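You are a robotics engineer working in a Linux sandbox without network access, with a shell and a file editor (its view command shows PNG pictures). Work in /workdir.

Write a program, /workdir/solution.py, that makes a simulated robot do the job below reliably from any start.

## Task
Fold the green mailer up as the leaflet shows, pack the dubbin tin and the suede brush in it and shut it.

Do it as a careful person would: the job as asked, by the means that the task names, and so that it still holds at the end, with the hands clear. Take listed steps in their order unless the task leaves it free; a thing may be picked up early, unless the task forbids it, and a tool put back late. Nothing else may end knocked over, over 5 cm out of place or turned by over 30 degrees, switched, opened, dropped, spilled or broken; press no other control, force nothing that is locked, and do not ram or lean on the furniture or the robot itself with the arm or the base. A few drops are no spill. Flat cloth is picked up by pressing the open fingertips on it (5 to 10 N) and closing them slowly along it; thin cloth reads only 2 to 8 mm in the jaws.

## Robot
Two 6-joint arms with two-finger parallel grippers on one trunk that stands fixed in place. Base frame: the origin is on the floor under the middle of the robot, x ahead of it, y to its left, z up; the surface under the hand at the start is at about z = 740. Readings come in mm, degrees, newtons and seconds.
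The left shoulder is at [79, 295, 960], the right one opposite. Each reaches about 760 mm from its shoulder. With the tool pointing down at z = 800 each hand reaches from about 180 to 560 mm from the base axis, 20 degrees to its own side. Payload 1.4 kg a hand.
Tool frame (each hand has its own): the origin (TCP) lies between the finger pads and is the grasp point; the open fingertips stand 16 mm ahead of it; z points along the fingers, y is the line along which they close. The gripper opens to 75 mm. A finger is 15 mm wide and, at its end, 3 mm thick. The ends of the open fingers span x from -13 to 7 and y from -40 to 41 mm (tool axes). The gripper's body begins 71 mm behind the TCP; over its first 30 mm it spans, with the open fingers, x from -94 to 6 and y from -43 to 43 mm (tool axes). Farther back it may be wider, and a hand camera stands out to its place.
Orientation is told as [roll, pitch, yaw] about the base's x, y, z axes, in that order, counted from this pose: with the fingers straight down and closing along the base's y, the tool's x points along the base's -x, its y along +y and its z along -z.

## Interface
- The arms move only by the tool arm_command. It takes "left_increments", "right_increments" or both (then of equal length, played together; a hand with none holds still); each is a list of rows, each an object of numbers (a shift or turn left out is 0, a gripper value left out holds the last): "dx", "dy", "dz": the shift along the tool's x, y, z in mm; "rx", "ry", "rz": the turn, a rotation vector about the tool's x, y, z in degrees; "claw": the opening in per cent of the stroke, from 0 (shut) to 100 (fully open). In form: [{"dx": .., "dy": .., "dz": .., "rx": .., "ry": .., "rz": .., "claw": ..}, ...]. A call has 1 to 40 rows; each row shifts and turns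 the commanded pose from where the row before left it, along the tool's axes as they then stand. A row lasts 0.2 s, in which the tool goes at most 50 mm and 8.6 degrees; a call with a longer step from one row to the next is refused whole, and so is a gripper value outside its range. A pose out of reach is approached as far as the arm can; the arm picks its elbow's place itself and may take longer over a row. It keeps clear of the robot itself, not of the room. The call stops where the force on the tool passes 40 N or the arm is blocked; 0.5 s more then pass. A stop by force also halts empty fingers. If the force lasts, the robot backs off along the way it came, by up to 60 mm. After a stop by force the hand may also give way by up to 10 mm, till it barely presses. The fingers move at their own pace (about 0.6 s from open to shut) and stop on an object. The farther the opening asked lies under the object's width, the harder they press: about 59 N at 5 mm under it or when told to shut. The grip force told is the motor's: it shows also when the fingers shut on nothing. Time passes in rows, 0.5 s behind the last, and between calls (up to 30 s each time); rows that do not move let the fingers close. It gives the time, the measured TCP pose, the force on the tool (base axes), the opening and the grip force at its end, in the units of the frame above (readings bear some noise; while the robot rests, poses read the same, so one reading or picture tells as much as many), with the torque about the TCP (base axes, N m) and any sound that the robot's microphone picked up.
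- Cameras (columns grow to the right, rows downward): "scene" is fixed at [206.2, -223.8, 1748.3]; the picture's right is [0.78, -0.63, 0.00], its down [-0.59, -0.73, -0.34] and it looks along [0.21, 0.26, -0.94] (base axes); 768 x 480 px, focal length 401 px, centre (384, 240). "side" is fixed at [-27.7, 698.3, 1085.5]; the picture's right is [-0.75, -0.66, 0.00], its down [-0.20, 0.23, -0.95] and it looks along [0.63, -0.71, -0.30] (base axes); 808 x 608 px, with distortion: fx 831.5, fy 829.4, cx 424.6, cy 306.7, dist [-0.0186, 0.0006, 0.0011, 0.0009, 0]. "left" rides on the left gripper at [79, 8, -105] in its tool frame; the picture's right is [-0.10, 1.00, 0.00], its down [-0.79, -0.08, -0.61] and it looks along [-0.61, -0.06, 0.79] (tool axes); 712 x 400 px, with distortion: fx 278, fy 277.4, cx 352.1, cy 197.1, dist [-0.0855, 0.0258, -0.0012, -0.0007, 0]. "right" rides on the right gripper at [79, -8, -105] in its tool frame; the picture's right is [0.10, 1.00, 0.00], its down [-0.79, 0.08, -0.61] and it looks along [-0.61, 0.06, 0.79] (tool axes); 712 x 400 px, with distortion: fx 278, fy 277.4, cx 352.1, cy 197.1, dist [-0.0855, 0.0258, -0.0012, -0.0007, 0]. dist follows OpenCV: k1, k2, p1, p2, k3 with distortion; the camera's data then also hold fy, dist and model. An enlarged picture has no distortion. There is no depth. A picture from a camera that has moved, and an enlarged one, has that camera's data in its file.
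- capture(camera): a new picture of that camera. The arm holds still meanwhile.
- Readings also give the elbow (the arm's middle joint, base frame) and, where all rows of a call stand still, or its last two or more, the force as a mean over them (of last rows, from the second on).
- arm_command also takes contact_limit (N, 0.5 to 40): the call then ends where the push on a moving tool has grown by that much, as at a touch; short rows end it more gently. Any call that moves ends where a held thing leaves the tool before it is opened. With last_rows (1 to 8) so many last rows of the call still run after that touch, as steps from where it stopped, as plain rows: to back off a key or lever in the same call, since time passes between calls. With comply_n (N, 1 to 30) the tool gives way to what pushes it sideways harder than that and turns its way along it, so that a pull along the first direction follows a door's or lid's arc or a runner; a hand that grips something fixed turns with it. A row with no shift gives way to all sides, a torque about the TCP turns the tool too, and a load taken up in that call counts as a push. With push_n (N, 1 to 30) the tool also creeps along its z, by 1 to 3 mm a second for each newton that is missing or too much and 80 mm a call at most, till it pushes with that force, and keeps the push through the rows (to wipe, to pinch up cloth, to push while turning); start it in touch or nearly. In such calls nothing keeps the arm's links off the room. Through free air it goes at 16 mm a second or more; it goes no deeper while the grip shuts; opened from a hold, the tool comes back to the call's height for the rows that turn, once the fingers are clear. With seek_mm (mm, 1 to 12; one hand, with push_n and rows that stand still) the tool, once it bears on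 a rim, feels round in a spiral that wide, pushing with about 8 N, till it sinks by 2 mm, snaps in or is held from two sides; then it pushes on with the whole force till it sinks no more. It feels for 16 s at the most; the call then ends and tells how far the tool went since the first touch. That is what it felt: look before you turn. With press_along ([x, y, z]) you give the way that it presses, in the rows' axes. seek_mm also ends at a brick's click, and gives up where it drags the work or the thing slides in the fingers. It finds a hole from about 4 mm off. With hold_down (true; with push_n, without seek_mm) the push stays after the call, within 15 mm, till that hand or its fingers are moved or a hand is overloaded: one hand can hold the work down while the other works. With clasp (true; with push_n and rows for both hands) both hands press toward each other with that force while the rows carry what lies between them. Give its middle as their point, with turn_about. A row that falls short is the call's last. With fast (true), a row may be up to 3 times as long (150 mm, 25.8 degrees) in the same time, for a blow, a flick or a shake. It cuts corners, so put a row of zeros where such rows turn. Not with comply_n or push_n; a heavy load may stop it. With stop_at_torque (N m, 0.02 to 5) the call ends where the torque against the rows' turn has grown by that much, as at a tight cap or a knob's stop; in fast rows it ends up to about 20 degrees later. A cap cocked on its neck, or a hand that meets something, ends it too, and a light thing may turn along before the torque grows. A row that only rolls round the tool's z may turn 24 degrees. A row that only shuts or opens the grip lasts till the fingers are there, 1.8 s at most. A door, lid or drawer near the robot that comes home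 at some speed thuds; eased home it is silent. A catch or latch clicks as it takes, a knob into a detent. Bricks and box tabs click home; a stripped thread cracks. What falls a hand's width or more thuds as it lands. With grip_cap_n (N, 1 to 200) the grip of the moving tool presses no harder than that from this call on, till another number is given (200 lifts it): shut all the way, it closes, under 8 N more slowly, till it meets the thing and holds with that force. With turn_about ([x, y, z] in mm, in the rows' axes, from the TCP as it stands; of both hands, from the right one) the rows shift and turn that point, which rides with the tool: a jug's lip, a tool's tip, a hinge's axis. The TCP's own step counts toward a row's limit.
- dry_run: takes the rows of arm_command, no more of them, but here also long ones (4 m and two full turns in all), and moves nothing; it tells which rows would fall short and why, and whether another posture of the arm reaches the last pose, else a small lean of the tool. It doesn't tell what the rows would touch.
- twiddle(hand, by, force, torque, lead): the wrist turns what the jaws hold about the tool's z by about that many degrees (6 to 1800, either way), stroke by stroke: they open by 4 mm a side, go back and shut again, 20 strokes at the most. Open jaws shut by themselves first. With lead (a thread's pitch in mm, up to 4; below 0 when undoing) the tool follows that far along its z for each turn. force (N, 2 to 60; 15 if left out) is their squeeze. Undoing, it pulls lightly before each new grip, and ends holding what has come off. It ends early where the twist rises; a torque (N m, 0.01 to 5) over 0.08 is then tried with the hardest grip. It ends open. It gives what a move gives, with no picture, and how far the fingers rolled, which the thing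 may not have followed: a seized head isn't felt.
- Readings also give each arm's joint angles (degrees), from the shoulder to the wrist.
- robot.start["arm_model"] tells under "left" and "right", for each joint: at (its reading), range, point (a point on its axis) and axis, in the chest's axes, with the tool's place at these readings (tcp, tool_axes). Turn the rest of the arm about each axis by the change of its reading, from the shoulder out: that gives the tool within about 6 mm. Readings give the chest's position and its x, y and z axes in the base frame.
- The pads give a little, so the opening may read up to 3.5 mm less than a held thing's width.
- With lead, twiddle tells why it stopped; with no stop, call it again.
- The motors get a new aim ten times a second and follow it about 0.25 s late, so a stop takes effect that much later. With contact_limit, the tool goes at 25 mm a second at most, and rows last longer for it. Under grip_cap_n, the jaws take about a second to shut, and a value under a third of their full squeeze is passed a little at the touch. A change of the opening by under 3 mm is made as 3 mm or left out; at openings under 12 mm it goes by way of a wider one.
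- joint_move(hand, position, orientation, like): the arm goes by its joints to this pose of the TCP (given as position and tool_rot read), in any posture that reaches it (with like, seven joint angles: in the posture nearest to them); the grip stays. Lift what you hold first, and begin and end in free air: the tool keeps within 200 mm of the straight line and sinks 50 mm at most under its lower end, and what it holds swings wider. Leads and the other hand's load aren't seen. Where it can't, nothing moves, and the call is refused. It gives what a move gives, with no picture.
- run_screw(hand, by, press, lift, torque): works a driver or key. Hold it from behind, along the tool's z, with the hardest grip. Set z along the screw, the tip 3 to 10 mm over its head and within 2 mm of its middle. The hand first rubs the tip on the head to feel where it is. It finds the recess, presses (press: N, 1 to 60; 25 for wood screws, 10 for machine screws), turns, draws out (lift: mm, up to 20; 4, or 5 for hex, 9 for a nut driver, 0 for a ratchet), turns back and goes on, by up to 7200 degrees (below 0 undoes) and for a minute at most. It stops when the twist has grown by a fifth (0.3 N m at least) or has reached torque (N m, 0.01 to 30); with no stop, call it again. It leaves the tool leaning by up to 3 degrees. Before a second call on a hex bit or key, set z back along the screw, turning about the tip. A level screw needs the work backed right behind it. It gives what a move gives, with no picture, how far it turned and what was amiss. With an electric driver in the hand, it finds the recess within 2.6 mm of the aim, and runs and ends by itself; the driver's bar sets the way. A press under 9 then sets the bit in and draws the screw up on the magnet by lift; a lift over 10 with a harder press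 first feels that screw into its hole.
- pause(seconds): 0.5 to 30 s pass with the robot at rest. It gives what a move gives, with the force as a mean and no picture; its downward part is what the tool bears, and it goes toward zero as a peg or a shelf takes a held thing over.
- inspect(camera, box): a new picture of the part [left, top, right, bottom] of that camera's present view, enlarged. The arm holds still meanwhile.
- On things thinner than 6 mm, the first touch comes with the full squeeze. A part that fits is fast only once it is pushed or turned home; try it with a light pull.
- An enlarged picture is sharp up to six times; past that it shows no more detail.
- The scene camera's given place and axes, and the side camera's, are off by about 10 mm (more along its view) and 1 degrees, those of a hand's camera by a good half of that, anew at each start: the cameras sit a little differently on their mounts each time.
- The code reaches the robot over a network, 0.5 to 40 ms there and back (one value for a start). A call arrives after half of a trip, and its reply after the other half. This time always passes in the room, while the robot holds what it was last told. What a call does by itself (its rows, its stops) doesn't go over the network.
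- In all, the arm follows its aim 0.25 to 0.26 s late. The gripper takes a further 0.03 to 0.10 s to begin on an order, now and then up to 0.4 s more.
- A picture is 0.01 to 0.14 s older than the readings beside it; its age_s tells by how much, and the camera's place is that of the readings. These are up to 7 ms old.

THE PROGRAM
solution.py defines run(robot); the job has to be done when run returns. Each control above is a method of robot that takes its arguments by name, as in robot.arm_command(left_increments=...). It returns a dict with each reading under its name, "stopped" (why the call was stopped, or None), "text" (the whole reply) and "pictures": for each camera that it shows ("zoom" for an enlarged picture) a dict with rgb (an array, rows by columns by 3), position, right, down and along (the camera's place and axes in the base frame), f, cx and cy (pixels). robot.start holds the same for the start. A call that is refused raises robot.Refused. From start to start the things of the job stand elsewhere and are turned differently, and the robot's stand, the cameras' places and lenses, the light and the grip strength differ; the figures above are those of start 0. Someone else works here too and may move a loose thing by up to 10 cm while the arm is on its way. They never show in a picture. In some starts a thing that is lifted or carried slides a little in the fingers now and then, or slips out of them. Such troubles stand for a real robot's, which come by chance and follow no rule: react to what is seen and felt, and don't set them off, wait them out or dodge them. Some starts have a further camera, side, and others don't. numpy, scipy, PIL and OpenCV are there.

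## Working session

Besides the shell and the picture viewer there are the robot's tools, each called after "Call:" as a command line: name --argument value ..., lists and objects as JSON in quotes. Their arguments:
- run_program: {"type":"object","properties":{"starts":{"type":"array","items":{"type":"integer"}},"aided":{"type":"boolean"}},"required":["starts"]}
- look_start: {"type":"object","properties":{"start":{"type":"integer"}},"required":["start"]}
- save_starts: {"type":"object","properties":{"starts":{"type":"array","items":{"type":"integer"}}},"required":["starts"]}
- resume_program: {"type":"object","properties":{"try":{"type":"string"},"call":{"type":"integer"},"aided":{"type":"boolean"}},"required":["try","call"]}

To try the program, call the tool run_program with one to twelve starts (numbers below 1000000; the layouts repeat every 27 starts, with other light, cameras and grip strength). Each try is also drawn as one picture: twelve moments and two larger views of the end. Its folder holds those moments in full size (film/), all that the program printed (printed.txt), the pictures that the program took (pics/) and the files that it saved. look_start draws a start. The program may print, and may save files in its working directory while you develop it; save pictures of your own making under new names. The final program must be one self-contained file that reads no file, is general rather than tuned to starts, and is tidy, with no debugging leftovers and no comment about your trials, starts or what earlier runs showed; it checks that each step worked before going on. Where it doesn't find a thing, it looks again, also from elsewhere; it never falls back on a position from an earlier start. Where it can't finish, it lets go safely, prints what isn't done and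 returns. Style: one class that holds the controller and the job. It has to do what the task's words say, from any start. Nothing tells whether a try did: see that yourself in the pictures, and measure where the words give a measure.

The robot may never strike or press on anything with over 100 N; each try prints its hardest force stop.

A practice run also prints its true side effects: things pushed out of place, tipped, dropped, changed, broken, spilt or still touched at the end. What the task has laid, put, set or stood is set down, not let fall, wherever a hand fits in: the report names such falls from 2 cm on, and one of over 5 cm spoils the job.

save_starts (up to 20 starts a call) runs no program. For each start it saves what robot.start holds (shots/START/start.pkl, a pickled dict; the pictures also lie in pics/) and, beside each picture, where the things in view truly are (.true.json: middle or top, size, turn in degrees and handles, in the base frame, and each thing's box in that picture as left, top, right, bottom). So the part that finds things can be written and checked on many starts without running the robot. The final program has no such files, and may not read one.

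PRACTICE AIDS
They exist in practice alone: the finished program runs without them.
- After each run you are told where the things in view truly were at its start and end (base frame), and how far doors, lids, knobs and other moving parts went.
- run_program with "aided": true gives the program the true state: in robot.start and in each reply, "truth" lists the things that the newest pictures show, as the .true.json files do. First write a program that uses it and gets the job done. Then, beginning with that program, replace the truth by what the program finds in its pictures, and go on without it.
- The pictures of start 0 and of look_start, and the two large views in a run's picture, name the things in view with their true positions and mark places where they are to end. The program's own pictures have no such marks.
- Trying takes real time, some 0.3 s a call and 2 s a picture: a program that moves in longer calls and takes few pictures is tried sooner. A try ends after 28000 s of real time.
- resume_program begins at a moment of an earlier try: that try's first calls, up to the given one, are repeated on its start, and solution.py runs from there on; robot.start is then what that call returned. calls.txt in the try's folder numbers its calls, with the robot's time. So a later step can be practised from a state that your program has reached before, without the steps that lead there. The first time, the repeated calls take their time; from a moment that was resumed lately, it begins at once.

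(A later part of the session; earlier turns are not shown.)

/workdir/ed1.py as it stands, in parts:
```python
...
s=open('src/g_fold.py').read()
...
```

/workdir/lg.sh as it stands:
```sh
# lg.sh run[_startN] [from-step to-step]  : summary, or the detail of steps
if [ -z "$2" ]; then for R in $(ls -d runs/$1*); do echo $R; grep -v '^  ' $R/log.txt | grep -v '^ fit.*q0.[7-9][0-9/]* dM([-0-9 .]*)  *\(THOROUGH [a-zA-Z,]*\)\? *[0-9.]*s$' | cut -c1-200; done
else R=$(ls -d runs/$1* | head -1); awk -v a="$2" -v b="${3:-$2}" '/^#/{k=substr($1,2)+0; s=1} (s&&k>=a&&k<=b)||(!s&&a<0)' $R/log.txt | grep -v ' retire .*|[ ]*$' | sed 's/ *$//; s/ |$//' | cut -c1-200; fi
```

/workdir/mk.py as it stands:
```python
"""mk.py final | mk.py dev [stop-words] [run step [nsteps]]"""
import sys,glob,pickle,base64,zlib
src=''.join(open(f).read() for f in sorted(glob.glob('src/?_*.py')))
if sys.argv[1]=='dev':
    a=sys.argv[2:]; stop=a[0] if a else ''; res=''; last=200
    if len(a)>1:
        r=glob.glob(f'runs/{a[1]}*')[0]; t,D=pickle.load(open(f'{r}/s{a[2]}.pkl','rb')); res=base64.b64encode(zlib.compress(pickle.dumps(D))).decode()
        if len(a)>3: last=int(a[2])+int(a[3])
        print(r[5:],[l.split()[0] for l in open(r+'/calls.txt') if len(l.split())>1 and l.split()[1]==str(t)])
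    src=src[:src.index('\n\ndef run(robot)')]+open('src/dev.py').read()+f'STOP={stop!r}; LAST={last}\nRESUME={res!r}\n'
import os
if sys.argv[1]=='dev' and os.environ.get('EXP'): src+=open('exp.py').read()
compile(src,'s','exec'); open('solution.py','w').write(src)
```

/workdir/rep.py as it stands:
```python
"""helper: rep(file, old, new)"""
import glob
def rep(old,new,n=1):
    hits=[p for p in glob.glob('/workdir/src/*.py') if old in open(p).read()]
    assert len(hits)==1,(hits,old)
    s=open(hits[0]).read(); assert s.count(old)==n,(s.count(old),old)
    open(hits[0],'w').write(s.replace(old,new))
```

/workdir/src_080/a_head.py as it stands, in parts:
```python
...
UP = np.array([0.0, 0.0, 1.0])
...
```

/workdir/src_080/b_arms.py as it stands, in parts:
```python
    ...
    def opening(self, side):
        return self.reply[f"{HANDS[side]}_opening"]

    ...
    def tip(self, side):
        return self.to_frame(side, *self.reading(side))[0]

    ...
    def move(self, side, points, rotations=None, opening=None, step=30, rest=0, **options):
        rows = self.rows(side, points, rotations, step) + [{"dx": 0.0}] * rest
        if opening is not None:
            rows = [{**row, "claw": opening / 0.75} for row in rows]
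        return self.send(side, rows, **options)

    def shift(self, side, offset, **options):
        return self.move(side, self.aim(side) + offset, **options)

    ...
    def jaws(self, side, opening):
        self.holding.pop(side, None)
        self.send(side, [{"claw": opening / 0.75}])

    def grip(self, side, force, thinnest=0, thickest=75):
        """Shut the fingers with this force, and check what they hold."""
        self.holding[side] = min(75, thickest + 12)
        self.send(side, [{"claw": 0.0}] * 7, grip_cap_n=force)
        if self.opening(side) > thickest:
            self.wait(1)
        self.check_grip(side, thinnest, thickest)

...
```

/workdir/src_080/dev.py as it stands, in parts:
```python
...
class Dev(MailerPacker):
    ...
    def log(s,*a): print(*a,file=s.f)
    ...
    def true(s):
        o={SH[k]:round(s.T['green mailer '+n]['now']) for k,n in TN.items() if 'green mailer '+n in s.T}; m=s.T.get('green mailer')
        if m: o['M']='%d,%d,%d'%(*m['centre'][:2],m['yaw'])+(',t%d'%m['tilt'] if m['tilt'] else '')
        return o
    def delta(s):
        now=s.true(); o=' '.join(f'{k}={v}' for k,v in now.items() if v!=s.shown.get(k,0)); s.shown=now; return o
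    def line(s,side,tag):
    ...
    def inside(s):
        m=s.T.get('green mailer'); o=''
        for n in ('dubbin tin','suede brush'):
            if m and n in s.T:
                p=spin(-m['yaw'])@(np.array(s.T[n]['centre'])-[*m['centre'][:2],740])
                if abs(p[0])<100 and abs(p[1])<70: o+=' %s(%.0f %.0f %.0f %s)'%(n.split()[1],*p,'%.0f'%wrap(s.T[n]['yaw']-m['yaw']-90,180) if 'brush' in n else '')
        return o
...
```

```bash
cd /workdir && for s in 4 7 19; do echo == $s; grep -v '^ ' runs/080_start$s/log.txt | sed 's/lfe=[-0-9]* //; s/lbe=[-0-9]* //; s/the //g' | cut -c1-190; done
```

```text
== 4
BEARINGS edge 296.0 end 496.0 hub [420.  50.] desk [445.  50.] berth [420.  85. 180.] mount [-4.6  2.4  2.1] [ 2.7  1.8 -3.7] err [ 1.8  0.6 -2.7 -0.2 -3.2  2.8 -2.4  2.8 -3.7  1.2  1.1  3.2
#0 t23.2 [M=490,136,170] -> slide blank between hands
#1 t43.9 [M=457,101,171] -> slide blank between hands
#2 t65.8 [M=440,90,171] -> lift tuck flap
#3 t111.7 [lid=21 M=439,90,171] -> break walls' creases
#4 t185.4 [F=19 B=25 lid=26 tk=-4 M=442,92,171] -> raise front wall
#5 t241.7 [F=86 B=25 lid=26 tk=-4 rfe=-10 M=442,92,171] -> raise back wall
#6 t296.3 [F=86 B=81 lid=-6 tk=-5 rfe=-9 M=441,92,171] -> turn box to face robot
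#7 t327.2 [F=85 B=82 lid=-2 tk=-4 rfe=-9 M=454,50,-91] -> fold right ears in
#8 t387.6 [F=76 B=72 lid=-2 tk=-4 rfe=92 rbe=83 M=453,51,-91] -> fold left ears in
#9 t454.1 [F=79 B=77 lid=-3 tk=-4 rfe=92 rbe=83 M=452,50,-91] -> curl right flap
#10 t505.5 [F=79 B=77 lid=-3 tk=-4 rfe=92 rbe=83 rt=8 ri=10 M=450,51,-91] -> square walls for right side
#11 t571.9 [F=86 B=78 lid=-3 tk=-4 rfe=92 rbe=83 rt=8 ri=10 M=450,52,-90] -> raise right wall
#12 t628.6 [F=85 B=79 lid=-3 tk=-4 rfe=92 rbe=83 ro=51 rt=42 ri=23 M=447,53,-90] -> roll right wall in
#13 t703.8 [F=85 B=82 lid=-3 tk=-4 rfe=89 rbe=83 ro=52 rt=42 ri=68 M=445,54,-90] -> square walls for right side
#14 t754.9 [F=85 B=79 lid=-4 tk=-4 rfe=89 rbe=83 ro=50 rt=42 ri=68 M=443,54,-91] -> roll right wall in
#15 t830.4 [F=84 B=81 lid=-4 tk=-4 rfe=90 rbe=83 ro=52 rt=42 ri=71 M=440,55,-91] -> square walls for right side
#16 t902.0 [F=86 B=78 lid=-4 tk=-4 rfe=90 rbe=83 ro=50 rt=42 ri=71 M=440,55,-92] -> roll right wall in
#17 t980.4 [F=86 B=81 lid=-4 tk=-4 rfe=90 rbe=83 ro=52 rt=42 ri=72 M=438,55,-92] -> square walls for right side
#18 t1031.2 [F=86 B=78 lid=-4 tk=-4 rfe=90 rbe=83 ro=50 rt=42 ri=72 M=437,55,-92] -> roll right wall in
#19 t1107.4 [F=86 B=81 lid=-4 tk=-4 rfe=90 rbe=83 ro=52 rt=42 ri=73 M=436,56,-92] -> square walls for right side
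#20 t1153.5 [F=86 B=79 lid=-4 tk=-4 rfe=90 rbe=83 ro=50 rt=42 ri=73 M=433,57,-93] -> roll right wall in
#21 t1231.9 [F=86 B=81 lid=-4 tk=-4 rfe=90 rbe=83 ro=52 rt=42 ri=73 M=432,57,-93] -> square walls for right side
!! Not done: could not square walls for right side (5 tries were not enough); steps after that are left undone.
END t1232 calls 694 wall 1276
== 7
BEARINGS edge 296.0 end 384.0 hub [420. -12.] desk [445. -12.] berth [420   0   0] mount [-3.7  0.6  1.7] [ 2.9 -0.5  4.5] err [ 0.4 -1.6 -1.7  2.1  4.5  3.  -0.2 -0.6 -0.8  1.2 -0.9 -0.2]
#0 t23.8 [M=534,79,55] -> set tin aside
!! set tin aside: left hand does not hold what it should
#1 t42.2 [M=534,79,55] -> set brush aside
#2 t66.6 [M=534,79,55] -> slide blank to where it can be turned
#3 t89.3 [M=495,-26,52] -> turn blank through its last 60 degrees
#4 t110.7 [M=510,-42,45] -> turn blank through its last 60 degrees
#5 t133.8 [M=474,-5,28] -> turn blank through its last 30 degrees
#6 t155.4 [M=481,-36,19] -> turn blank through its last 30 degrees
#7 t176.3 [M=490,-33,14] -> turn blank through its last 30 degrees
#8 t196.6 [M=503,-30,6] -> slide blank between hands
#9 t218.7 [M=454,-14,3] -> slide blank between hands
#10 t238.9 [M=438,-7,2] -> lift tuck flap
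#11 t280.6 [lid=21 M=438,-7,2] -> break walls' creases
#12 t351.8 [F=20 B=27 lid=25 tk=-5 M=437,-12,2] -> raise front wall
#13 t406.0 [F=88 B=27 lid=25 tk=-5 rfe=-15 M=437,-12,2] -> raise back wall
#14 t458.3 [F=83 B=82 lid=-7 tk=-6 rfe=-15 M=437,-12,2] -> turn box to face robot
#15 t483.8 [F=83 B=83 lid=-3 tk=-2 rfe=-15 M=463,-17,-88] -> fold right ears in
#16 t544.2 [F=77 B=75 lid=-3 tk=-2 rfe=96 rbe=81 M=462,-16,-88] -> fold left ears in
#17 t605.2 [F=78 B=75 lid=-3 tk=-2 rfe=96 rbe=81 M=461,-17,-88] -> curl right flap
#18 t651.7 [F=78 B=75 lid=-4 tk=-2 rfe=96 rbe=81 M=457,-14,-88] -> square walls for right side
#19 t708.6 [F=88 B=82 lid=-4 tk=-2 rfe=96 rbe=81 M=455,-14,-89] -> curl right flap
#20 t755.5 [F=88 B=82 lid=-4 tk=-2 rfe=96 rbe=81 rt=18 ri=10 M=452,-12,-89] -> raise right wall
#21 t809.6 [F=88 B=82 lid=-4 tk=-2 rfe=96 rbe=81 ro=51 rt=47 ri=12 M=449,-10,-89] -> roll right wall in
#22 t877.5 [F=88 B=88 lid=-4 tk=-2 rfe=89 rbe=89 ro=90 rt=80 ri=99 M=449,-10,-89] -> curl left flap
#23 t924.0 [F=88 B=88 lid=-4 tk=-2 lt=7 li=12 rfe=89 rbe=89 ro=90 rt=80 ri=99 M=445,-12,-89] -> raise left wall
#24 t979.5 [F=88 B=88 lid=-4 tk=-2 lo=50 lt=52 li=14 rfe=89 rbe=89 ro=90 rt=80 ri=99 M=441,-15,-90] -> roll left wall in
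#25 t1042.8 [F=89 B=89 lid=-4 tk=-2 lo=90 lt=80 li=99 rfe=90 rbe=90 ro=90 rt=80 ri=99 M=439,-16,-90] -> pack brush
#26 t1078.0 [F=89 B=89 lid=-4 tk=-2 lo=90 lt=80 li=99 rfe=90 rbe=90 ro=90 rt=80 ri=99 M=449,-15,-90] brush(33 4 15 2) -> pack tin
#27 t1109.8 [F=89 B=89 lid=-4 tk=-2 lo=90 lt=80 li=99 rfe=90 rbe=90 ro=90 rt=80 ri=99 M=449,-15,-90] tin(-29 6 13 ) brush(33 4 15 2) -> fold right wing
#28 t1176.3 [F=89 B=91 tk=-2 lo=90 lt=80 li=99 rfe=90 rbe=90 ro=90 rt=80 ri=99 rw=102 M=451,-13,-88] tin(-29 5 13 ) brush(33 1 15 1) -> fold left wing
#29 t1240.4 [F=90 B=91 tk=-2 lo=90 lt=80 li=99 lw=102 rfe=90 rbe=90 ro=90 rt=80 ri=99 rw=102 M=457,-15,-88] tin(-29 3 13 ) brush(33 1 15 1) -> turn box sideways
#30 t1266.8 [F=90 B=91 tk=-2 lo=90 lt=80 li=99 lw=102 rfe=90 rbe=90 ro=90 rt=80 ri=99 rw=102 M=431,-1,0] tin(-35 -6 13 ) brush(27 -4 15 -3) -> bend tuck flap
#31 t1311.5 [F=90 B=90 tk=54 lo=90 lt=80 li=99 lw=102 rfe=90 rbe=90 ro=90 rt=80 ri=99 rw=102 M=434,-5,0] tin(-35 -5 13 ) brush(27 -3 15 -3) -> close lid
!! close lid: right hand was stopped
#32 t1352.6 [F=90 B=91 lid=68 tk=102 lo=90 lt=80 li=99 lw=102 rfe=90 rbe=90 ro=90 rt=80 ri=99 rw=102 M=440,-4,2] tin(-33 -6 13 ) brush(28 -3 15 -2) -> close lid
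!! close lid: mailer is not where it was
#33 t1376.6 [F=90 B=91 lid=39 tk=68 lo=90 lt=80 li=99 lw=102 rfe=90 rbe=90 ro=90 rt=80 ri=99 rw=102 M=440,-6,2] tin(-33 -7 13 ) brush(28 -4 15 -2) -> close lid
!! close lid: right hand was stopped
#34 t1422.4 [F=90 B=91 lid=70 tk=102 lo=90 lt=80 li=99 lw=102 rfe=90 rbe=90 ro=90 rt=80 ri=99 rw=102 M=442,-8,3] tin(-33 -6 13 ) brush(28 -2 15 -1) -> bend tuck flap
!! bend tuck flap: right hand does not hold what it should
#35 t1454.3 [F=90 B=91 lid=68 tk=102 lo=90 lt=80 li=99 lw=102 rfe=90 rbe=90 ro=90 rt=80 ri=99 rw=102 M=442,-10,3] tin(-33 -6 13 ) brush(28 -2 15 -1) -> bend tuck flap
!! bend tuck flap: right hand does not hold what it should
#36 t1483.8 [F=90 B=91 lid=67 tk=102 lo=90 lt=80 li=99 lw=102 rfe=90 rbe=90 ro=90 rt=80 ri=99 rw=102 M=442,-12,3] tin(-32 -6 13 ) brush(28 -2 15 -1) -> bend tuck flap
!! bend tuck flap: right hand does not hold what it should
#37 t1513.6 [F=90 B=91 lid=66 tk=102 lo=90 lt=80 li=99 lw=102 rfe=90 rbe=90 ro=90 rt=80 ri=99 rw=102 M=442,-14,3] tin(-32 -6 13 ) brush(28 -2 15 -1) -> bend tuck flap
!! bend tuck flap: right hand does not hold what it should
#38 t1545.4 [F=90 B=91 lid=42 tk=70 lo=90 lt=80 li=99 lw=102 rfe=90 rbe=90 ro=90 rt=80 ri=99 rw=102 M=442,-15,3] tin(-32 -6 13 ) brush(28 -2 15 0) -> bend tuck flap
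!! Not done: could not bend tuck flap (5 tries were not enough); steps after that are left undone.
END t1545 calls 902 wall 1626
== 19
BEARINGS edge 240.0 end 292.0 hub [420. -50.] desk [445. -50.] berth [420   0   0] mount [1.2 7.2 3.8] [6.  2.2 0.3] err [-1.4  3.1  0.1  1.2 -1.1  1.5  0.5 -0.5  0.7 -0.1  1.7  3.5]
#0 t26.8 [M=471,-83,-62] -> set tin aside
#1 t51.7 [M=471,-83,-62] -> turn blank through its last 90 degrees
#2 t76.6 [M=431,-175,-31] -> set brush aside
#3 t103.6 [M=431,-175,-31] -> turn blank through its last 60 degrees
#4 t125.8 [M=456,-168,-21] -> turn blank through its last 30 degrees
#5 t146.2 [M=476,-157,-13] -> slide blank between hands
#6 t169.3 [M=448,-39,-19] -> set tin aside
#7 t195.6 [M=448,-39,-19] -> turn blank through its last 30 degrees
#8 t216.2 [M=455,-76,-4] -> slide blank between hands
#9 t240.8 [M=439,-15,-5] -> lift tuck flap
#10 t283.2 [lid=22 M=439,-15,-5] -> break walls' creases
#11 t356.7 [F=20 B=30 lid=25 tk=-5 M=436,-19,-6] -> raise front wall
#12 t411.2 [F=88 B=30 lid=24 tk=-5 rfe=-15 M=436,-19,-6] -> raise back wall
#13 t465.8 [F=86 B=81 lid=-10 tk=-6 rfe=-15 M=435,-19,-6] -> turn box to face robot
#14 t493.6 [F=85 B=83 lid=-4 rfe=-15 M=454,-61,-87] -> fold right ears in
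#15 t559.3 [F=80 B=76 lid=-4 rfe=95 rbe=82 M=454,-61,-87] -> fold left ears in
#16 t622.5 [F=78 B=73 lid=-5 rfe=95 rbe=82 M=452,-61,-87] -> curl right flap
#17 t669.9 [F=78 B=73 lid=-5 rfe=95 rbe=82 rt=15 ri=13 M=448,-58,-87] -> square walls for right side
#18 t725.0 [F=88 B=81 lid=-5 rfe=95 rbe=82 rt=15 ri=13 M=449,-58,-87] -> raise right wall
#19 t783.6 [F=88 B=81 lid=-5 rfe=91 rbe=82 ro=51 rt=52 ri=25 M=445,-55,-87] -> roll right wall in
#20 t856.5 [F=88 B=88 lid=-6 rfe=89 rbe=89 ro=90 rt=79 ri=100 M=445,-55,-87] -> curl left flap
#21 t904.0 [F=88 B=88 lid=-6 lt=16 li=7 rfe=89 rbe=89 ro=90 rt=79 ri=100 M=442,-56,-87] -> raise left wall
#22 t960.2 [F=88 B=88 lid=-6 lo=51 lt=54 li=9 rfe=89 rbe=89 ro=90 rt=79 ri=100 M=438,-59,-88] -> roll left wall in
#23 t1019.2 [F=89 B=89 lid=-6 lo=90 lt=81 li=98 rfe=90 rbe=90 ro=90 rt=79 ri=100 M=437,-60,-88] -> pack brush
#24 t1056.3 [F=89 B=89 lid=-6 lo=90 lt=81 li=98 rfe=90 rbe=90 ro=90 rt=79 ri=100 M=446,-60,-87] brush(34 3 15 -1) -> pack tin
#25 t1094.7 [F=89 B=89 lid=-6 lo=90 lt=81 li=98 rfe=90 rbe=90 ro=90 rt=79 ri=100 M=446,-60,-87] tin(-27 2 13 ) brush(34 3 15 -1) -> fold right wing
#26 t1158.8 [F=90 B=91 lo=90 lt=81 li=98 rfe=90 rbe=90 ro=90 rt=79 ri=100 rw=102 M=452,-57,-85] tin(-27 1 13 ) brush(35 1 15 -2) -> fold left wing
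#27 t1225.5 [F=90 B=91 lo=90 lt=81 li=98 lw=103 rfe=90 rbe=90 ro=90 rt=79 ri=100 rw=102 M=459,-58,-85] tin(-26 -3 13 ) brush(34 1 15 -3) -> turn box sideways
#28 t1250.4 [F=90 B=91 lo=90 lt=81 li=98 lw=103 rfe=90 rbe=90 ro=90 rt=79 ri=100 rw=102 M=435,4,0] tin(-27 -14 13 ) brush(34 -4 15 -3) -> bend tuck flap
#29 t1298.3 [F=90 B=90 tk=53 lo=90 lt=81 li=98 lw=103 rfe=90 rbe=90 ro=90 rt=79 ri=100 rw=102 M=440,3,-2] tin(-27 -15 13 ) brush(33 -4 15 -2) -> close lid
#30 t1344.5 [F=90 B=91 lid=69 tk=102 lo=90 lt=81 li=98 lw=102 rfe=90 rbe=90 ro=90 rt=79 ri=100 rw=102 M=442,6,3] tin(-29 -15 13 ) brush(34 -4 15 -2) -> press lid home
#31 t1371.4 [F=90 B=90 lid=79 tk=97 lo=90 lt=81 li=98 lw=102 rfe=90 rbe=90 ro=90 rt=79 ri=100 rw=102 M=442,6,3] tin(-29 -15 13 ) brush(34 -4 15 -2) -> None
!! The mailer is folded, packed and shut.
END t1371 calls 783 wall 1383
```

```bash
cd /workdir && sh lg.sh 080_start4 5 5 | cut -c1-150; sh lg.sh 080_start4 10 11 | grep -v 'fly\|pin' | cut -c1-150
```

```text
#5 t241.7 [F=86 B=25 lid=26 tk=-4 lfe=-10 rfe=-10 M=442,92,171] -> raise the back wall
  [247] l fly (0 -18 79) e(0 0 1) F(-1 0 1) o0
  fit19 left q0.70/129 dM(-4 -5 0.8) [-1.5  3.3 -4.8  2.7  2.7  5. ] OFF lid:29/26  0.2s
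  [250] l pin.touch.fly (0 -20 15) e(0 2 0) F(1 0 1) o0
  [252] l pin.touch (0 -20 -1) e(0 0 0) F(1 0 3) o0 |  stopped in row 8 (left hand): the force
  [254] l pin.bear_down (2 -20 -4) e(2 -9 -9) F(-4 -4 19) o0
  [258] r fly (2 179 48) e(-2 1 -3) F(1 0 2) o0 H17
  [259] r fly (2 179 48) e(-2 1 -3) F(1 0 1) o0 H18
  [260] r fly (0 180 44) e(0 0 1) F(0 1 1) o0 H18
  fit20 right q0.00/19 dM(-4 -5 0.8) [ 2.1  0.1 -1.5  3.5 -7.6  5.1] OFF lid:29/26  0.2s
  [264] r sweep_wall (-1 96 12) e(1 -3 2) F(3 3 3) o0 H16 | B=24 lid=31
  [265] r sweep_wall.ste (-3 89 19) e(4 -5 4) F(1 6 2) o0 H17 | B=30 lid=32
  [266] r sweep_wall.ste (-3 85 24) e(6 -7 7) F(-1 7 1) o0 H19 | B=37 lid=28
  [267] r sweep_wall.ste (-4 84 24) e(9 -8 10) F(-5 7 0) o0 H17 | B=38 lid=27
  [267] r sweep_wall.ste (-2 83 25) e(10 -8 11) F(-4 4 -3) o0 H17 | B=40 lid=26
  [268] r sweep_wall.ste (0 75 32) e(10 -7 12) F(-2 3 -2) o0 H17 | B=52
  [269] r sweep_wall.ste (2 68 35) e(7 -8 14) F(-2 4 -2) o0 H17 | B=62 M=441,92,171
  [270] r sweep_wall.ste (3 60 41) e(5 -11 13) F(1 5 -1) o0 H16 | B=76
  [272] r sweep_wall (0 23 17) e(0 -9 -5) F(1 13 19) o0 H18 | B=139 lid=-31 tk=-5 lbe=-7 rbe=-7
  [275] r sweep_wall (-1 23 18) e(1 -9 -5) F(0 10 14) o0 H19 | B=140 lid=-33 lbe=-12 rbe=-12
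  wait 8
  [285] r sweep_wall (-3 125 60) e(3 -1 2) F(-1 -1 -1) o0 H19 | B=81 lid=-6 lbe=0 rbe=0
  [286] r  (0 205 64) e(0 -5 6) F(-1 0 0) o0 H19 | lfe=-9 rfe=-9
  [288] l lift (2 -42 103) e(0 1 5) F(0 1 -1) o0 H2
 fit21 scene q0.94/196 dM(-4 -4 0.2)    2.5s
#10 t505.5 [F=79 B=77 lid=-3 tk=-4 lfe=91 lbe=83 rfe=92 rbe=83 rt=8 ri=10 M=450,51,-91] -> square the walls for the right side
  fit35 left q0.96/125 dM(-3 -5 1.3) [ 1.7  3.  -5.   7.4 -7.3  6.4]   0.1s
  [517] l hold_base (42 -4 60) e(0 -1 0) F(0 0 1) o0
  fit36 right q0.85/187 dM(-4 -2 1.0) [ 1.2  0.6 -2.4 -1.9 -6.   0.8]   0.1s
  [542] r  (68 64 31) e(0 -11 -3) F(1 6 -1) o0 H22 | B=93 lo=0
  [547] r  (71 81 31) e(-3 -5 -3) F(1 -5 0) o0 H21 | B=78
  [550] r  (151 -99 92) e(-1 4 -2) F(0 1 -2) o0 H22
  [555] r  (54 -54 33) e(1 2 -3) F(1 -4 1) o0 H21 | F=93 M=451,51,-90
  [558] r  (55 -75 30) e(0 -1 0) F(-1 1 -2) o0 H22 | F=86
  [560] r  (182 -14 136) e(-2 -6 -6) F(1 -1 1) o0 H21
  [563] l free_base.lift (-44 -5 113) e(-2 -3 -1) F(0 0 -2) o0 H1 | M=450,52,-90
  [565] l free_base (-194 -37 159) e(4 -3 1) F(1 0 -1) o0 H2
 fit37 scene q0.96/357 dM(-2 -5 0.6)    1.4s
#11 t571.9 [F=86 B=78 lid=-3 tk=-4 lfe=91 lbe=83 rfe=92 rbe=83 rt=8 ri=10 M=450,52,-90] -> raise the right wall
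  fit38 left q0.96/127 dM(-3 -4 0.8) [ 1.9  3.  -4.7  7.3 -6.8  6.3]   0.1s
  [582] l hold_base (43 -11 60) e(-1 6 0) F(0 0 1) o0
  fit39 right q0.78/72 dM(-3 -4 1.1) [ 1.   0.6 -1.5 -2.7 -5.  -0.7]   0.2s
  [596] r touch (203 -14 3) e(0 0 0) F(1 2 0) o0 H22 |  stopped in row 5 (right hand): the force
  [600] r  (88 -3 69) e(2 -7 1) F(0 0 -1) o0 H20 | rbe=89 ro=87 rt=12 ri=13
  [601] r steer (87 -11 70) e(0 -7 2) F(1 1 -1) o0 H20 | ro=88
  [602] r steer (82 -12 70) e(-3 -5 1) F(4 -2 2) o0 H21 | rbe=90 ro=91 rt=16 ri=15
  [602] r steer (80 -12 69) e(-3 -4 1) F(4 -4 4) o0 H20 | rbe=91 rt=21 ri=18
  [603] r steer (74 -11 65) e(-4 -3 0) F(5 -4 7) o0 H21 | rfe=106 rbe=94 rt=40 ri=22
  [604] r steer (67 -10 59) e(-2 -4 -1) F(3 -3 6) o0 H21 | F=85 rfe=113 rbe=100 ro=92 rt=68
  [604] r steer (62 -5 57) e(4 -9 -6) F(0 0 4) o0 H22 | B=79 rfe=98 ro=91 rt=71 ri=26
  [605] r steer (63 -4 54) e(7 -13 -8) F(0 0 7) o0 H21 | rfe=96 rt=73 ri=30
  [606] r steer (64 -4 53) e(10 -17 -14) F(0 1 7) o0 H20 | rbe=99 rt=72 ri=36
  [607] r steer (64 -4 51) e(13 -21 -17) F(-1 2 6) o0 H21 | rfe=95 rbe=98 rt=71 ri=42
  wait 6 | B=80 rfe=92 rbe=92 ro=88 rt=74 ri=45
  [617] r  (131 -3 97) e(-1 -7 3) F(-1 2 0) o0 H21 | rbe=83 ro=51 rt=42 ri=23
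  [618] r  (189 -11 139) e(1 -9 1) F(0 1 -1) o0 H22
  [620] l free_base.lift (-55 -27 90) e(8 18 22) F(0 0 -1) o0 H1 | B=79 M=447,53,-90
  [622] l free_base (-194 -36 161) e(4 -4 -1) F(1 0 -1) o0 H2
 fit40 scene q0.95/369 dM(-2 -4 0.9)    2.7s
```

```bash
cd /workdir && sh lg.sh 080_start11 15 16 | grep -v 'fly\|pin' | cut -c1-150; sh lg.sh 080_start19 18 18 | grep -v 'fly\|pin' | cut -c1-150
```

```text
#15 t667.0 [F=88 B=83 lid=-9 tk=-8 lfe=92 lbe=86 rfe=93 rbe=80 rt=8 ri=12 M=444,58,-91] -> raise the right wall
  fit49 left q0.93/131 dM(0 -9 0.1) [ 1.1  2.4 -1.1 -1.  -2.   6.7]   0.1s
  [675] l hold_base (43 -11 61) e(-1 6 -1) F(1 1 1) o0
  fit50 right q0.88/70 dM(0 -9 -0.0) [-1.3 -3.3 -3.6 -5.9 -0.2 -6.9]   0.1s
  [689] r touch (203 -12 1) e(0 0 0) F(0 1 0) o0 H22 |  stopped in row 6 (right hand): the force
  [694] r  (87 -3 70) e(3 -7 -1) F(0 1 0) o0 H20 | B=81 rbe=89 ro=88 rt=13 ri=15
  [694] r steer (87 -10 70) e(1 -7 0) F(1 1 1) o0 H22
  [695] r steer (82 -11 69) e(-2 -5 -1) F(2 -2 2) o0 H21 | rbe=90 ro=90 rt=15 ri=16
  [696] r steer (80 -11 68) e(-3 -5 0) F(4 -4 2) o0 H22 | rbe=91 ro=91 rt=19 ri=20
  [697] r steer (75 -11 64) e(-4 -4 0) F(4 -3 4) o0 H20 | rfe=95 rbe=92 rt=32 ri=26
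  [697] r steer (70 -11 57) e(-5 -3 1) F(4 -3 5) o0 H22 | rfe=96 rt=58
  [698] r steer (65 -9 52) e(-2 -5 -1) F(2 -2 4) o0 H21 | rbe=93 rt=70 ri=27
  [699] r steer (65 -8 52) e(0 -6 -2) F(1 0 4) o0 H21 | rbe=94
  [700] r steer (64 -7 50) e(4 -8 -5) F(-1 -1 5) o0 H21 | rfe=95 rt=73
  [700] r steer (65 -7 48) e(6 -11 -7) F(-1 0 4) o0 H21 | B=82 rfe=93 ro=90 rt=76
  wait 6 | rbe=93 rt=78
  [710] r  (129 -5 99) e(1 -5 1) F(-1 2 -2) o0 H21 | rbe=80 ro=51 rt=44 ri=14
  [711] r  (189 -12 140) e(1 -8 0) F(-1 2 -1) o0 H21
  [714] l free_base.lift (-56 -26 94) e(8 16 20) F(0 0 -1) o0 H1 | B=81 M=441,60,-91
  [715] l free_base (-194 -37 160) e(4 -3 0) F(0 1 -1) o0 H2
 fit51 scene q0.97/337 dM(0 -9 0.6)    2.6s
#16 t722.2 [F=88 B=81 lid=-9 tk=-8 lfe=92 lbe=86 rfe=93 rbe=80 ro=51 rt=44 ri=14 M=441,60,-91] -> roll the right wall in
  fit52 left q0.93/142 dM(0 -9 0.5) [ 1.1  2.5 -1.2 -0.8 -2.1  6.7]   0.1s
  [732] l hold_base (42 -9 61) e(0 4 -1) F(1 1 1) o0
  fit53 right q0.85/115 dM(-0 -9 1.5) [-1.9 -3.  -2.3 -7.  -0.9 -8.3]   0.3s
  [747] r press (120 -10 38) e(-2 3 0) F(1 -1 2) o48 H20 | B=80 rbe=87 ro=80 rt=50
  [748] r press (92 -8 38) e(-5 1 0) F(6 -3 4) o49 H21 | rfe=94 rbe=92 ro=91 rt=54 ri=17
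  [750] r press (92 -6 34) e(2 -1 -3) F(3 -2 4) o44 H24 | rfe=100 rbe=95 rt=69 ri=27
  [751] r press (91 -3 30) e(5 -4 -4) F(1 -1 4) o40 H19 | B=81 rfe=96 rt=76 ri=46
  [752] r press (92 -2 20) e(4 -5 -4) F(0 0 3) o36 H21 | B=82 rfe=92 rbe=89 ro=88 rt=81 ri=64
  [753] r press (91 -3 12) e(4 -4 -3) F(1 0 2) o33 H20 | ri=69
  [755] r  (85 -4 12) e(0 -3 0) F(-3 4 1) o8 H20 | F=87 rfe=90 rbe=90 ro=90 rt=71 ri=109
  [756] r seat_tabs.jaws (85 -5 11) e(0 -2 1) F(0 2 -1) o16 H22 | rt=70
  [757] r seat_tabs (87 -6 23) e(-1 -1 3) F(0 0 -2) o16 H21
  [760] r seat_tabs.grip (85 -7 24) e(0 0 2) F(0 -1 -1) o9 H21 | ri=110 M=440,60,-92
  [762] r seat_tabs (87 -6 19) e(-1 -1 -8) F(1 -4 14) o9 H20 | rt=73 ri=107
  [763] r seat_tabs.jaws (87 -7 13) e(-2 0 -2) F(1 0 2) o16 H22 | rbe=89 rt=72 ri=106
  [764] r seat_tabs (87 -7 22) e(-1 0 4) F(-1 0 -2) o16 H22
  [766] r seat_tabs.grip (86 -7 23) e(-1 0 3) F(-2 3 0) o9 H21 | B=83 rbe=90 rt=73 ri=107
  [768] r seat_tabs (87 -7 20) e(-2 0 -9) F(2 -5 17) o9 H21
  [770] r seat_tabs.jaws (88 -8 13) e(-2 1 -2) F(1 -1 1) o16 H22 | rbe=89 rt=72 ri=106
  [771] r seat_tabs (86 -7 23) e(-1 0 3) F(-1 1 -1) o16 H21
  [773] r seat_tabs.grip (86 -7 24) e(-1 0 2) F(-2 2 0) o9 H21 | rbe=90 rt=73 ri=107
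  [775] r seat_tabs (87 -7 21) e(-2 0 -10) F(1 -6 21) o9 H20
  [776] r seat_tabs.jaws (87 -8 12) e(-2 1 -1) F(1 0 1) o16 H22 | rbe=89 rt=72 ri=106
  [777] r seat_tabs (86 -7 23) e(-1 0 3) F(-1 1 -3) o16 H23
  [780] r seat_tabs.grip (86 -8 24) e(0 1 2) F(1 -1 0) o9 H20 | rbe=90 rt=73 ri=107
  [782] r seat_tabs (87 -8 21) e(-2 1 -10) F(3 -7 22) o9 H21
  [783] r jaws (87 -8 13) e(-1 1 -2) F(0 0 1) o26 H21 | rbe=89 rt=72 ri=106
  [785] r  (190 -20 139) e(0 0 1) F(-1 2 -1) o26 H21
  [788] l free_base.lift (-46 -7 109) e(-1 -1 4) F(0 0 -1) o0 H3 | lid=-10 M=439,61,-91
  [789] l free_base (-193 -36 161) e(3 -4 -1) F(0 0 -2) o0 H2
 fit54 scene q0.94/270 dM(0 -8 0.2)  OFF rbe:80/89 rsum:106/178  2.0s
#18 t725.0 [F=88 B=81 lid=-5 lfe=95 lbe=85 rfe=95 rbe=82 rt=15 ri=13 M=449,-58,-87] -> raise the right wall
  fit51 left q0.93/159 dM(-2 4 -0.7) [-0.7  0.6  0.9  2.3 -1.9 -1.2]   0.1s
  [736] l hold_base (44 -7 57) e(-2 2 3) F(3 -2 0) o0
  fit52 right q0.84/70 dM(-3 5 -0.4) [-1.9  1.2  1.3 -0.1  2.6  2.8]   0.3s
  [750] r touch (202 -10 4) e(0 0 0) F(-1 -1 1) o0 H21 |  stopped in row 6 (right hand): the force
  [755] r  (90 -6 71) e(0 -4 1) F(1 0 0) o0 H21 | B=80 rbe=88 ro=84 rt=18 ri=14
  [755] r steer (87 -8 71) e(-2 -6 1) F(1 3 0) o0 H23 | ro=86
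  [756] r steer (81 -10 70) e(-4 -5 0) F(2 0 2) o0 H22 | rbe=91 ro=91 rt=22
  [757] r steer (75 -10 66) e(-6 -5 -2) F(7 -2 7) o0 H21 | rfe=106 rbe=95 rt=42 ri=20
  [758] r steer (73 -11 64) e(-6 -4 -1) F(6 -1 10) o0 H22 | rfe=109 rbe=96 rt=56
  [758] r steer (67 -9 59) e(-3 -6 -2) F(3 -1 8) o0 H22 | B=81 rfe=111 rbe=98 rt=77 ri=25
  [759] r steer (65 -8 59) e(0 -7 -3) F(1 0 4) o0 H23 | rfe=108
  [760] r steer (62 -8 55) e(4 -8 -6) F(0 0 8) o0 H21 | B=82 rfe=100 rbe=97 rt=80 ri=31
  [760] r steer (64 -8 53) e(7 -10 -8) F(0 -1 7) o0 H20 | rfe=97 rt=82 ri=33
  [761] r steer (65 -8 49) e(9 -11 -10) F(-2 0 7) o0 H20 | rbe=96 ri=45
  [762] r steer (66 -8 48) e(10 -12 -11) F(0 0 5) o0 H22 | rfe=95 rbe=95 ro=90 rt=84 ri=49
  wait 6 | B=84 rfe=91 rbe=89 ro=88 rt=91 ri=48
  [772] r  (131 -7 95) e(-1 -3 5) F(0 0 -2) o0 H21 | B=82 rbe=82 ro=51 rt=52 ri=25
  [773] r  (192 -15 138) e(-2 -5 2) F(0 0 0) o0 H21
  [776] l free_base.lift (-58 -16 90) e(11 14 23) F(0 1 -1) o0 H2 | B=81 M=445,-55,-87
  [777] l free_base (-189 -36 163) e(-1 -4 -3) F(1 2 0) o0 H2
 fit53 scene q0.88/310 dM(-1 4 -0.4)    2.6s
```

```bash
cd /workdir && for a in "19 19" "19 22" "14 16" "14 20" "7 21" "7 24" "11 18"; do set -- $a; sh lg.sh 080_start$1 $2 | grep -E '^#|seat_tabs \(|^  \[[0-9]*\] [lr]  \(8|click' | grep -v 'o16 ' | sed 's/\[F.*-> //' | cut -c1-140; done
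```

```text
#19 t783.6 roll the right wall in
  [816] r  (82 -3 12) e(3 -4 0) F(-1 2 0) o8 H22 | rfe=90 rbe=90 ro=90 rt=69 ri=111
  [823] r seat_tabs (81 -8 20) e(1 1 -9) F(1 -9 25) o9 H20 | rt=71 ri=109
  [829] r seat_tabs (83 -8 20) e(-1 1 -9) F(2 -8 25) o9 H20 | rt=76 ri=104
  [836] r seat_tabs (81 -5 18) e(1 -2 -7) F(0 -2 10) o10 H21 | rt=77 ri=103
  [843] r seat_tabs (83 -9 22) e(-1 2 -11) F(2 -9 27) o9 H19 | rt=80 ri=101  click, click
#22 t960.2 roll the left wall in
  [996] l  (83 3 15) e(2 -10 -3) F(-1 2 4) o9 H21 | lfe=90 lt=73 li=107
  [1001] l seat_tabs.grip (83 -1 23) e(0 -6 3) F(0 1 0) o9 H21 | F=89 B=89 lfe=90 lbe=90 lt=81 li=99 rfe=90 rbe=90  click, click
  [1004] l seat_tabs (85 -1 20) e(-1 -6 -9) F(2 -4 14) o10 H19
#16 t704.8 roll the right wall in
  [742] r  (82 -2 13) e(3 -5 -1) F(-3 2 -1) o9 H22 | rfe=90 rt=71 ri=109 M=433,-39,-90
  [749] r seat_tabs (83 -6 19) e(-1 -1 -8) F(2 -7 26) o9 H22 | B=87 rt=81 ri=100  click, click
#20 t914.8 roll the left wall in
  [950] l  (84 -1 13) e(1 -6 -1) F(-1 3 3) o9 H22 | F=87 B=87 lt=73 li=107
  [954] l seat_tabs.grip (84 -6 23) e(0 -1 3) F(-2 2 0) o9 H22 | F=89 B=89 lfe=90 lbe=90 lt=81 li=100 rfe=90 rbe=90  click, click
  [957] l seat_tabs (86 -5 18) e(-2 -2 -7) F(3 -6 21) o9 H20
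#21 t809.6 roll the right wall in
  [842] r  (84 -2 13) e(1 -5 -1) F(-2 3 1) o9 H22 | rfe=90 ro=90 rt=69 ri=111
  [849] r seat_tabs (85 -6 20) e(-1 -1 -9) F(2 -8 25) o9 H20 | rt=72 ri=108
  [856] r seat_tabs (85 -7 20) e(-2 0 -9) F(2 -8 24) o9 H21 | rt=76 ri=104
  [864] r seat_tabs (85 -6 16) e(-1 -1 -5) F(1 -3 12) o10 H22 | B=87 rt=80 ri=100  click, click
#24 t979.5 roll the left wall in
  [1013] l  (84 -3 14) e(1 -4 -2) F(-3 4 3) o9 H23 | lfe=90 lt=69 li=111
  [1019] l seat_tabs (83 -6 17) e(1 -1 -6) F(1 -3 13) o14 H21 | li=102
  [1028] l seat_tabs (87 -6 19) e(-2 -1 -8) F(4 -8 21) o9 H22 | F=89 lt=80 li=101 rfe=90 M=441,-15,-89  click, click
#18 t846.7 roll the right wall in
  [879] r  (86 -8 11) e(-1 1 1) F(-1 1 0) o9 H22 | B=84 ri=108
  [886] r seat_tabs (87 -6 21) e(-1 -1 -10) F(3 -8 18) o9 H21 | rt=78 ri=103
  [893] r seat_tabs (87 -7 19) e(-1 0 -8) F(0 -2 13) o10 H21 | ri=103
  [900] r seat_tabs (88 -8 20) e(-2 1 -9) F(3 -7 20) o9 H23
  [907] r seat_tabs (88 -9 20) e(-2 2 -9) F(2 -5 19) o9 H21
```

```bash
cd /workdir && for s in 0 4 7 11 14 19; do for w in front back; do grep -A28 "^#.*raise the $w wall" runs/080_start$s/log.txt | awk 'NR>1&&/^#/{exit} {print}' | grep -E 'sweep_wall \(|wait' | tail -4 | sed 's/sweep_wall//; s/ o0//; s/l[fb]e=[-0-9]*//' | cut -c8-100 | tr -d '\n' | sed 's/  */ /g'; echo; done; done
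```

```text
 l (30 -21 20) e(-5 7 -8) F(-2 -16 24) H19 | F=147 lo=0 rfe=-26 l (28 -20 18) e(-3 6 -6) F(0 -7 10) H17 | F=152 rfe=-48 8 | F=153 rfe=-52 l (22 -126 63) e(3 2 -1) F(0 1 -1) H19 | F=91 rfe=-27 
 r (-1 24 19) e(1 -10 -7) F(2 10 13) H16 | B=134 lid=-25 tk=-2 lw=-1 r (-1 23 18) e(1 -9 -6) F(0 10 13) H19 | B=136 lid=-28 rbe=-3 8 | B=137 lid=-29 rbe=-5 r (-4 124 56) e(4 0 6) F(-3 0 -1) H17 | B=79 lid=-2 rbe=-1 
 l (25 -23 17) e(0 9 -8) F(-1 -11 18) H17 | F=142 lo=0 rfe=-14 ro=0 l (24 -24 17) e(1 10 -8) F(-2 -7 11) H18 | F=144 rfe=-22 8 | rfe=-24 l (20 -126 59) e(5 2 0) F(0 -1 -2) H18 | F=86 rfe=-10 
 r (0 23 17) e(0 -9 -5) F(1 13 19) H18 | B=139 lid=-31 tk=-5 rbe=-7 r (-1 23 18) e(1 -9 -5) F(0 10 14) H19 | B=140 lid=-33 rbe=-12 8 | r (-3 125 60) e(3 -1 2) F(-1 -1 -1) H19 | B=81 lid=-6 rbe=0 
 r (29 -24 17) e(-4 10 -7) F(0 -11 18) H19 | F=144 lo=0 rfe=-17 ro=0 r (29 -24 17) e(-4 10 -6) F(-2 -8 10) H17 | F=147 rfe=-28 8 | F=148 rfe=-32 r (22 -125 58) e(3 1 2) F(-1 1 -2) H19 | F=88 rfe=-15 
 l (2 22 22) e(-2 -8 -9) F(0 12 18) H18 | B=140 lid=-30 tk=-6 rbe=-9 l (1 22 22) e(-1 -8 -10) F(0 10 14) H18 | B=141 lid=-32 rbe=-14 rw=-1 8 | B=142 lid=-33 rbe=-15 l (-5 127 61) e(5 -3 1) F(-3 0 0) H20 | B=82 lid=-7 rbe=0 
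 l (29 -23 23) e(-4 9 -8) F(2 -10 17) H16 | F=144 lo=0 rfe=-17 ro=0 l (29 -22 23) e(-4 9 -7) F(2 -7 11) H18 | F=147 rfe=-28 8 | F=148 rfe=-32 l (23 -126 64) e(2 2 1) F(0 0 -1) H19 | F=88 rfe=-15 
 r (3 20 24) e(-3 -7 -12) F(1 13 18) H17 | B=141 lid=-34 tk=-8 rbe=-10 r (2 20 24) e(-2 -6 -11) F(-1 10 14) H17 | B=143 lid=-37 rbe=-18 8 | lid=-38 rbe=-20 r (-4 124 62) e(4 0 0) F(-3 -1 -1) H19 | B=83 lid=-12 rbe=-7 
 l (26 -22 20) e(-1 9 -8) F(-1 -11 17) H18 | F=143 lo=0 rfe=-16 ro=0 l (26 -22 19) e(-1 8 -8) F(1 -7 10) H19 | F=146 rfe=-27 8 | F=147 rfe=-28 l (22 -127 59) e(3 3 2) F(-1 0 -1) H18 | F=87 rfe=-13 
 r (4 23 23) e(-4 -9 -11) F(0 14 19) H17 | B=140 lid=-39 tk=-4 lw=-2 rbe=-8 r (4 22 23) e(-4 -8 -11) F(-3 10 15) H18 | B=142 lid=-42 rbe=-15 8 | rbe=-16 r (-3 128 62) e(3 -4 0) F(-2 -2 -1) H20 | B=81 lid=-17 lw=-1 rbe=-3 
 r (26 -20 20) e(-1 6 -8) F(0 -13 18) H19 | F=145 lo=0 rfe=-22 ro=0 r (25 -20 21) e(0 6 -9) F(-1 -7 11) H18 | F=147 rfe=-30 8 | F=148 rfe=-32 r (21 -125 64) e(4 1 -3) F(-2 1 -1) H18 | F=88 rfe=-15 
 l (1 24 24) e(-1 -10 -11) F(1 12 17) H17 | B=138 lid=-31 tk=-6 rbe=-6 rw=-2 l (0 24 24) e(0 -10 -11) F(-2 8 14) H18 | B=140 lid=-33 rbe=-12 rw=-3 8 | lid=-34 M=435,-19,-6 l (-4 126 62) e(4 -2 0) F(-3 0 0) H19 | B=81 lid=-10 rbe=0 rw=-1 
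```

```bash
cd /workdir
python3 - <<'E'
from rep import rep
rep("""        now=s.true(); o=' '.join(f'{k}={v}' for k,v in now.items() if v!=s.shown.get(k,0)); s.shown=now; return o""",
"""        now=s.true(); now['in']=s.inside() or 0; o=' '.join(f'{k}={v}' for k,v in now.items() if v!=s.shown.get(k,0)); s.shown=now; return o""")
E
cat > exp.py <<'E'
def seat_tabs(self, side):
    self.holding[side], x = 26, self.tip(side)[0]
    for z,force in ((14,8),(14,17),(14,30),(26,25),(26,35),(38,12),(38,25)):
        self.jaws(side, 16)
        self.move(side, (x, -7, z+3), step=4); self.move(side, (x, -7, z), step=4)
        self.grip(side, force)
        self.shift(side, -UP * 22, step=2, contact_limit=30)
        self.log('  TRY',z,force,[self.T['green mailer right '+n]['now'] for n in('outer wall','wall top','inner wall')],self.reply['right_grip_force'],self.opening(side))
        if self.clicks[side] > 1:
            return
Dev.seat_tabs=seat_tabs
E
EXP=1 python3 mk.py dev '' 080_start11 18 1
```

```text
080_start11 ['454']
```

Call:
resume_program --try "080_start11" --call 454 --aided true

```text
start 11: the program ran to its end; ended at 876 s after 19 calls; force stops 0; side effects: none; picture: runs/081_start11/film.png
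truly, at the start (base frame, mm): green mailer middle [534.0, 54.0, 741.0], turned 115.0 degrees; dubbin tin middle [502.0, 359.0, 750.0], turned 91.0 degrees; green mailer inside top [530.0, 52.0, 743.0], turned 115.0 degrees; suede brush middle [398.0, -181.0, 752.0], turned -105.0 degrees; green mailer right inner wall middle [463.0, 206.0, 741.0], turned to 0.0 degrees (shut 90.0, open 0.0); green mailer right wall top middle [475.0, 181.0, 741.0], turned to 0.0 degrees (shut 90.0, open 0.0); green mailer right back ear middle [419.0, 119.0, 741.0], turned to 0.0 degrees (shut 90.0, open 0.0); green mailer right outer wall middle [487.0, 156.0, 741.0], turned to -0.0 degrees (shut 90.0, open 0.0); green mailer tuck flap middle [328.0, -42.0, 741.0], turned to -0.0 degrees (shut 90.0, open 0.0); green mailer right lid wing middle [353.0, 74.0, 741.0], turned to 0.0 degrees (shut 90.0, open 0.0); green mailer left lid wing middle [432.0, -98.0, 741.0], turned to 0.0 degrees (shut 90.0, open 0.0); green mailer right front ear middle [558.0, 184.0, 741.0], turned to -0.0 degrees (shut 90.0, open 0.0); green mailer lid middle [394.0, -11.0, 741.0], turned to -0.0 degrees (shut 90.0, open 0.0); green mailer back wall middle [463.0, 21.0, 741.0], turned to -0.0 degrees (shut 90.0, open 0.0); green mailer left back ear middle [510.0, -77.0, 741.0], turned to 0.0 degrees (shut 90.0, open 0.0); green mailer front wall middle [605.0, 86.0, 741.0], turned to 0.0 degrees (shut 90.0, open 0.0)
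truly, at the end (base frame, mm): green mailer middle [436.0, 69.0, 741.0], turned -89.0 degrees; dubbin tin middle [502.0, 359.0, 750.0], turned 91.0 degrees; green mailer inside top [440.0, 69.0, 743.0], turned -89.0 degrees; suede brush middle [368.0, -331.0, 752.0], turned 180.0 degrees; boot stud middle [508.0, -550.0, 870.0], turned -90.0 degrees; scrap tray middle [460.0, -415.0, 752.0], turned -90.0 degrees; worn stud middle [552.0, -550.0, 866.0], turned -90.0 degrees; green mailer left inner wall middle [432.0, 237.0, 742.0], turned to 0.1 degrees (shut 90.0, open 0.0); green mailer left wall top middle [433.0, 210.0, 742.0], turned to -0.1 degrees (shut 90.0, open 0.0); green mailer left lid wing middle [504.0, 165.0, 842.0], turned to -0.4 degrees (shut 90.0, open 0.0); green mailer left front ear middle [402.0, 153.0, 766.0], turned to 91.7 degrees (shut 90.0, open 0.0); green mailer left outer wall middle [434.0, 182.0, 742.0], turned to 0.7 degrees (shut 90.0, open 0.0); green mailer left back ear middle [466.0, 156.0, 766.0], turned to 85.9 degrees (shut 90.0, open 0.0); green mailer front wall middle [381.0, 68.0, 766.0], turned to 86.6 degrees (shut 90.0, open 0.0); green mailer tuck flap middle [528.0, 71.0, 910.0], turned to -7.7 degrees (shut 90.0, open 0.0); green mailer lid middle [506.0, 71.0, 841.0], turned to -12.8 degrees (shut 90.0, open 0.0)
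truly, parts that move: green mailer right inner wall turns from 90 (shut) to 0 (open) degrees: 0 at the start, 0 to 109.9 on the way, 106.3 at the end; green mailer right wall top turns from 90 (shut) to 0 (open) degrees: 0 at the start, -0.1 to 81 on the way, 72.5 at the end; green mailer right back ear turns from 90 (shut) to 0 (open) degrees: 0 at the start, -20.3 to 137.4 on the way, 89.5 at the end; green mailer right outer wall turns from 90 (shut) to 0 (open) degrees: -0 at the start, -0 to 90.9 on the way, 89.7 at the end; green mailer tuck flap turns from 90 (shut) to 0 (open) degrees: -0 at the start, -24.9 to 5.3 on the way, -7.7 at the end; green mailer right lid wing turns from 90 (shut) to 0 (open) degrees: 0 at the start, -1.8 to 1.7 on the way, -0.6 at the end; green mailer left lid wing turns from 90 (shut) to 0 (open) degrees: 0 at the start, -0.4 to 0 on the way, -0.4 at the end; green mailer right front ear turns from 90 (shut) to 0 (open) degrees: -0 at the start, -32 to 159.1 on the way, 89.5 at the end
```

```bash
cd /workdir && cut -c1-170 runs/081_start11/log.txt | tail -30
```

```text
#18 t846.7 [F=87 lid=-13 tk=-8 lfe=92 lbe=86 M=439,67,-89] -> roll the right wall in
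  [852] l hold_base.fly (60 -12 110) e(0 2 0) F(2 -2 1) o0 | F=87 B=88 lid=-13 tk=-8 lfe=92 lbe=86 lo=1 rt=72 ri=106 M=439,67,-89  
  fit58 left q0.76/146 dM(1 -9 0.8) [ 1.   2.4 -1.2 -1.2 -2.3  6.7] OFF  rsum:125/178  0.3s
  [854] l hold_base (43 -10 59) e(-1 5 1) F(0 0 2) o0 | rfe=90  
  [855] l hold_base.pin. (36 -4 16) e(0 0 -1) F(0 0 2) o0 |   
  [857] l hold_base.pin. (37 -5 6) e(0 0 0) F(1 -3 4) o0 | ro=90 stopped in row 6 (left hand): the force  
  [860] l hold_base.pin. (38 -9 2) e(19 -29 -18) F(0 2 17) o0 | M=440,67,-89  
  [863] r fly (150 -17 121) e(0 2 -1) F(1 0 1) o48 H20 | rw=-1  
  fit59 right q0.59/107 dM(0 -9 0.8) [-1.2 -2.8 -3.2 -4.7 -5.4 -7.9] OFF  rsum:125/178  0.2s
  fit60 right q0.59/107 dM(0 -9 0.8) [-1.2 -2.8 -3.2 -4.7 -5.4 -7.9] OFF  rsum:125/178  0.2s
!! roll the right wall in: the mailer is not where it was
  [866] r retire (407 -98 217) e(-5 -5 1) F(1 -1 -1) o48 H21 |   
  [869] r retire (304 -400 220) e(6 0 -5) F(-2 1 -1) o48 H20 |   
  [872] l retire (408 151 204) e(-2 0 15) F(0 0 -2) o0 | B=87 M=436,69,-89  
  [875] l retire (308 402 218) e(2 -2 -3) F(-2 0 -1) o0 |   
 fit61 scene q0.89/275 dM(1 -9 0.9)  OFF  rsum:125/178  0.2s
  find tin scene c1.33 [500. 349.   0.] true [502.0, 359.0, 750.0] 91.0 0
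  find brush scene c1.40 [ 371. -339.    2.] true [368.0, -331.0, 752.0] 180.0 0
#19 t875.6 [F=87 B=87 lid=-13 tk=-8 lfe=92 lbe=86 rfe=90 ro=90 rt=72 ri=106 M=436,69,-89] -> roll the right wall in
END t876 calls 19 wall 30
```

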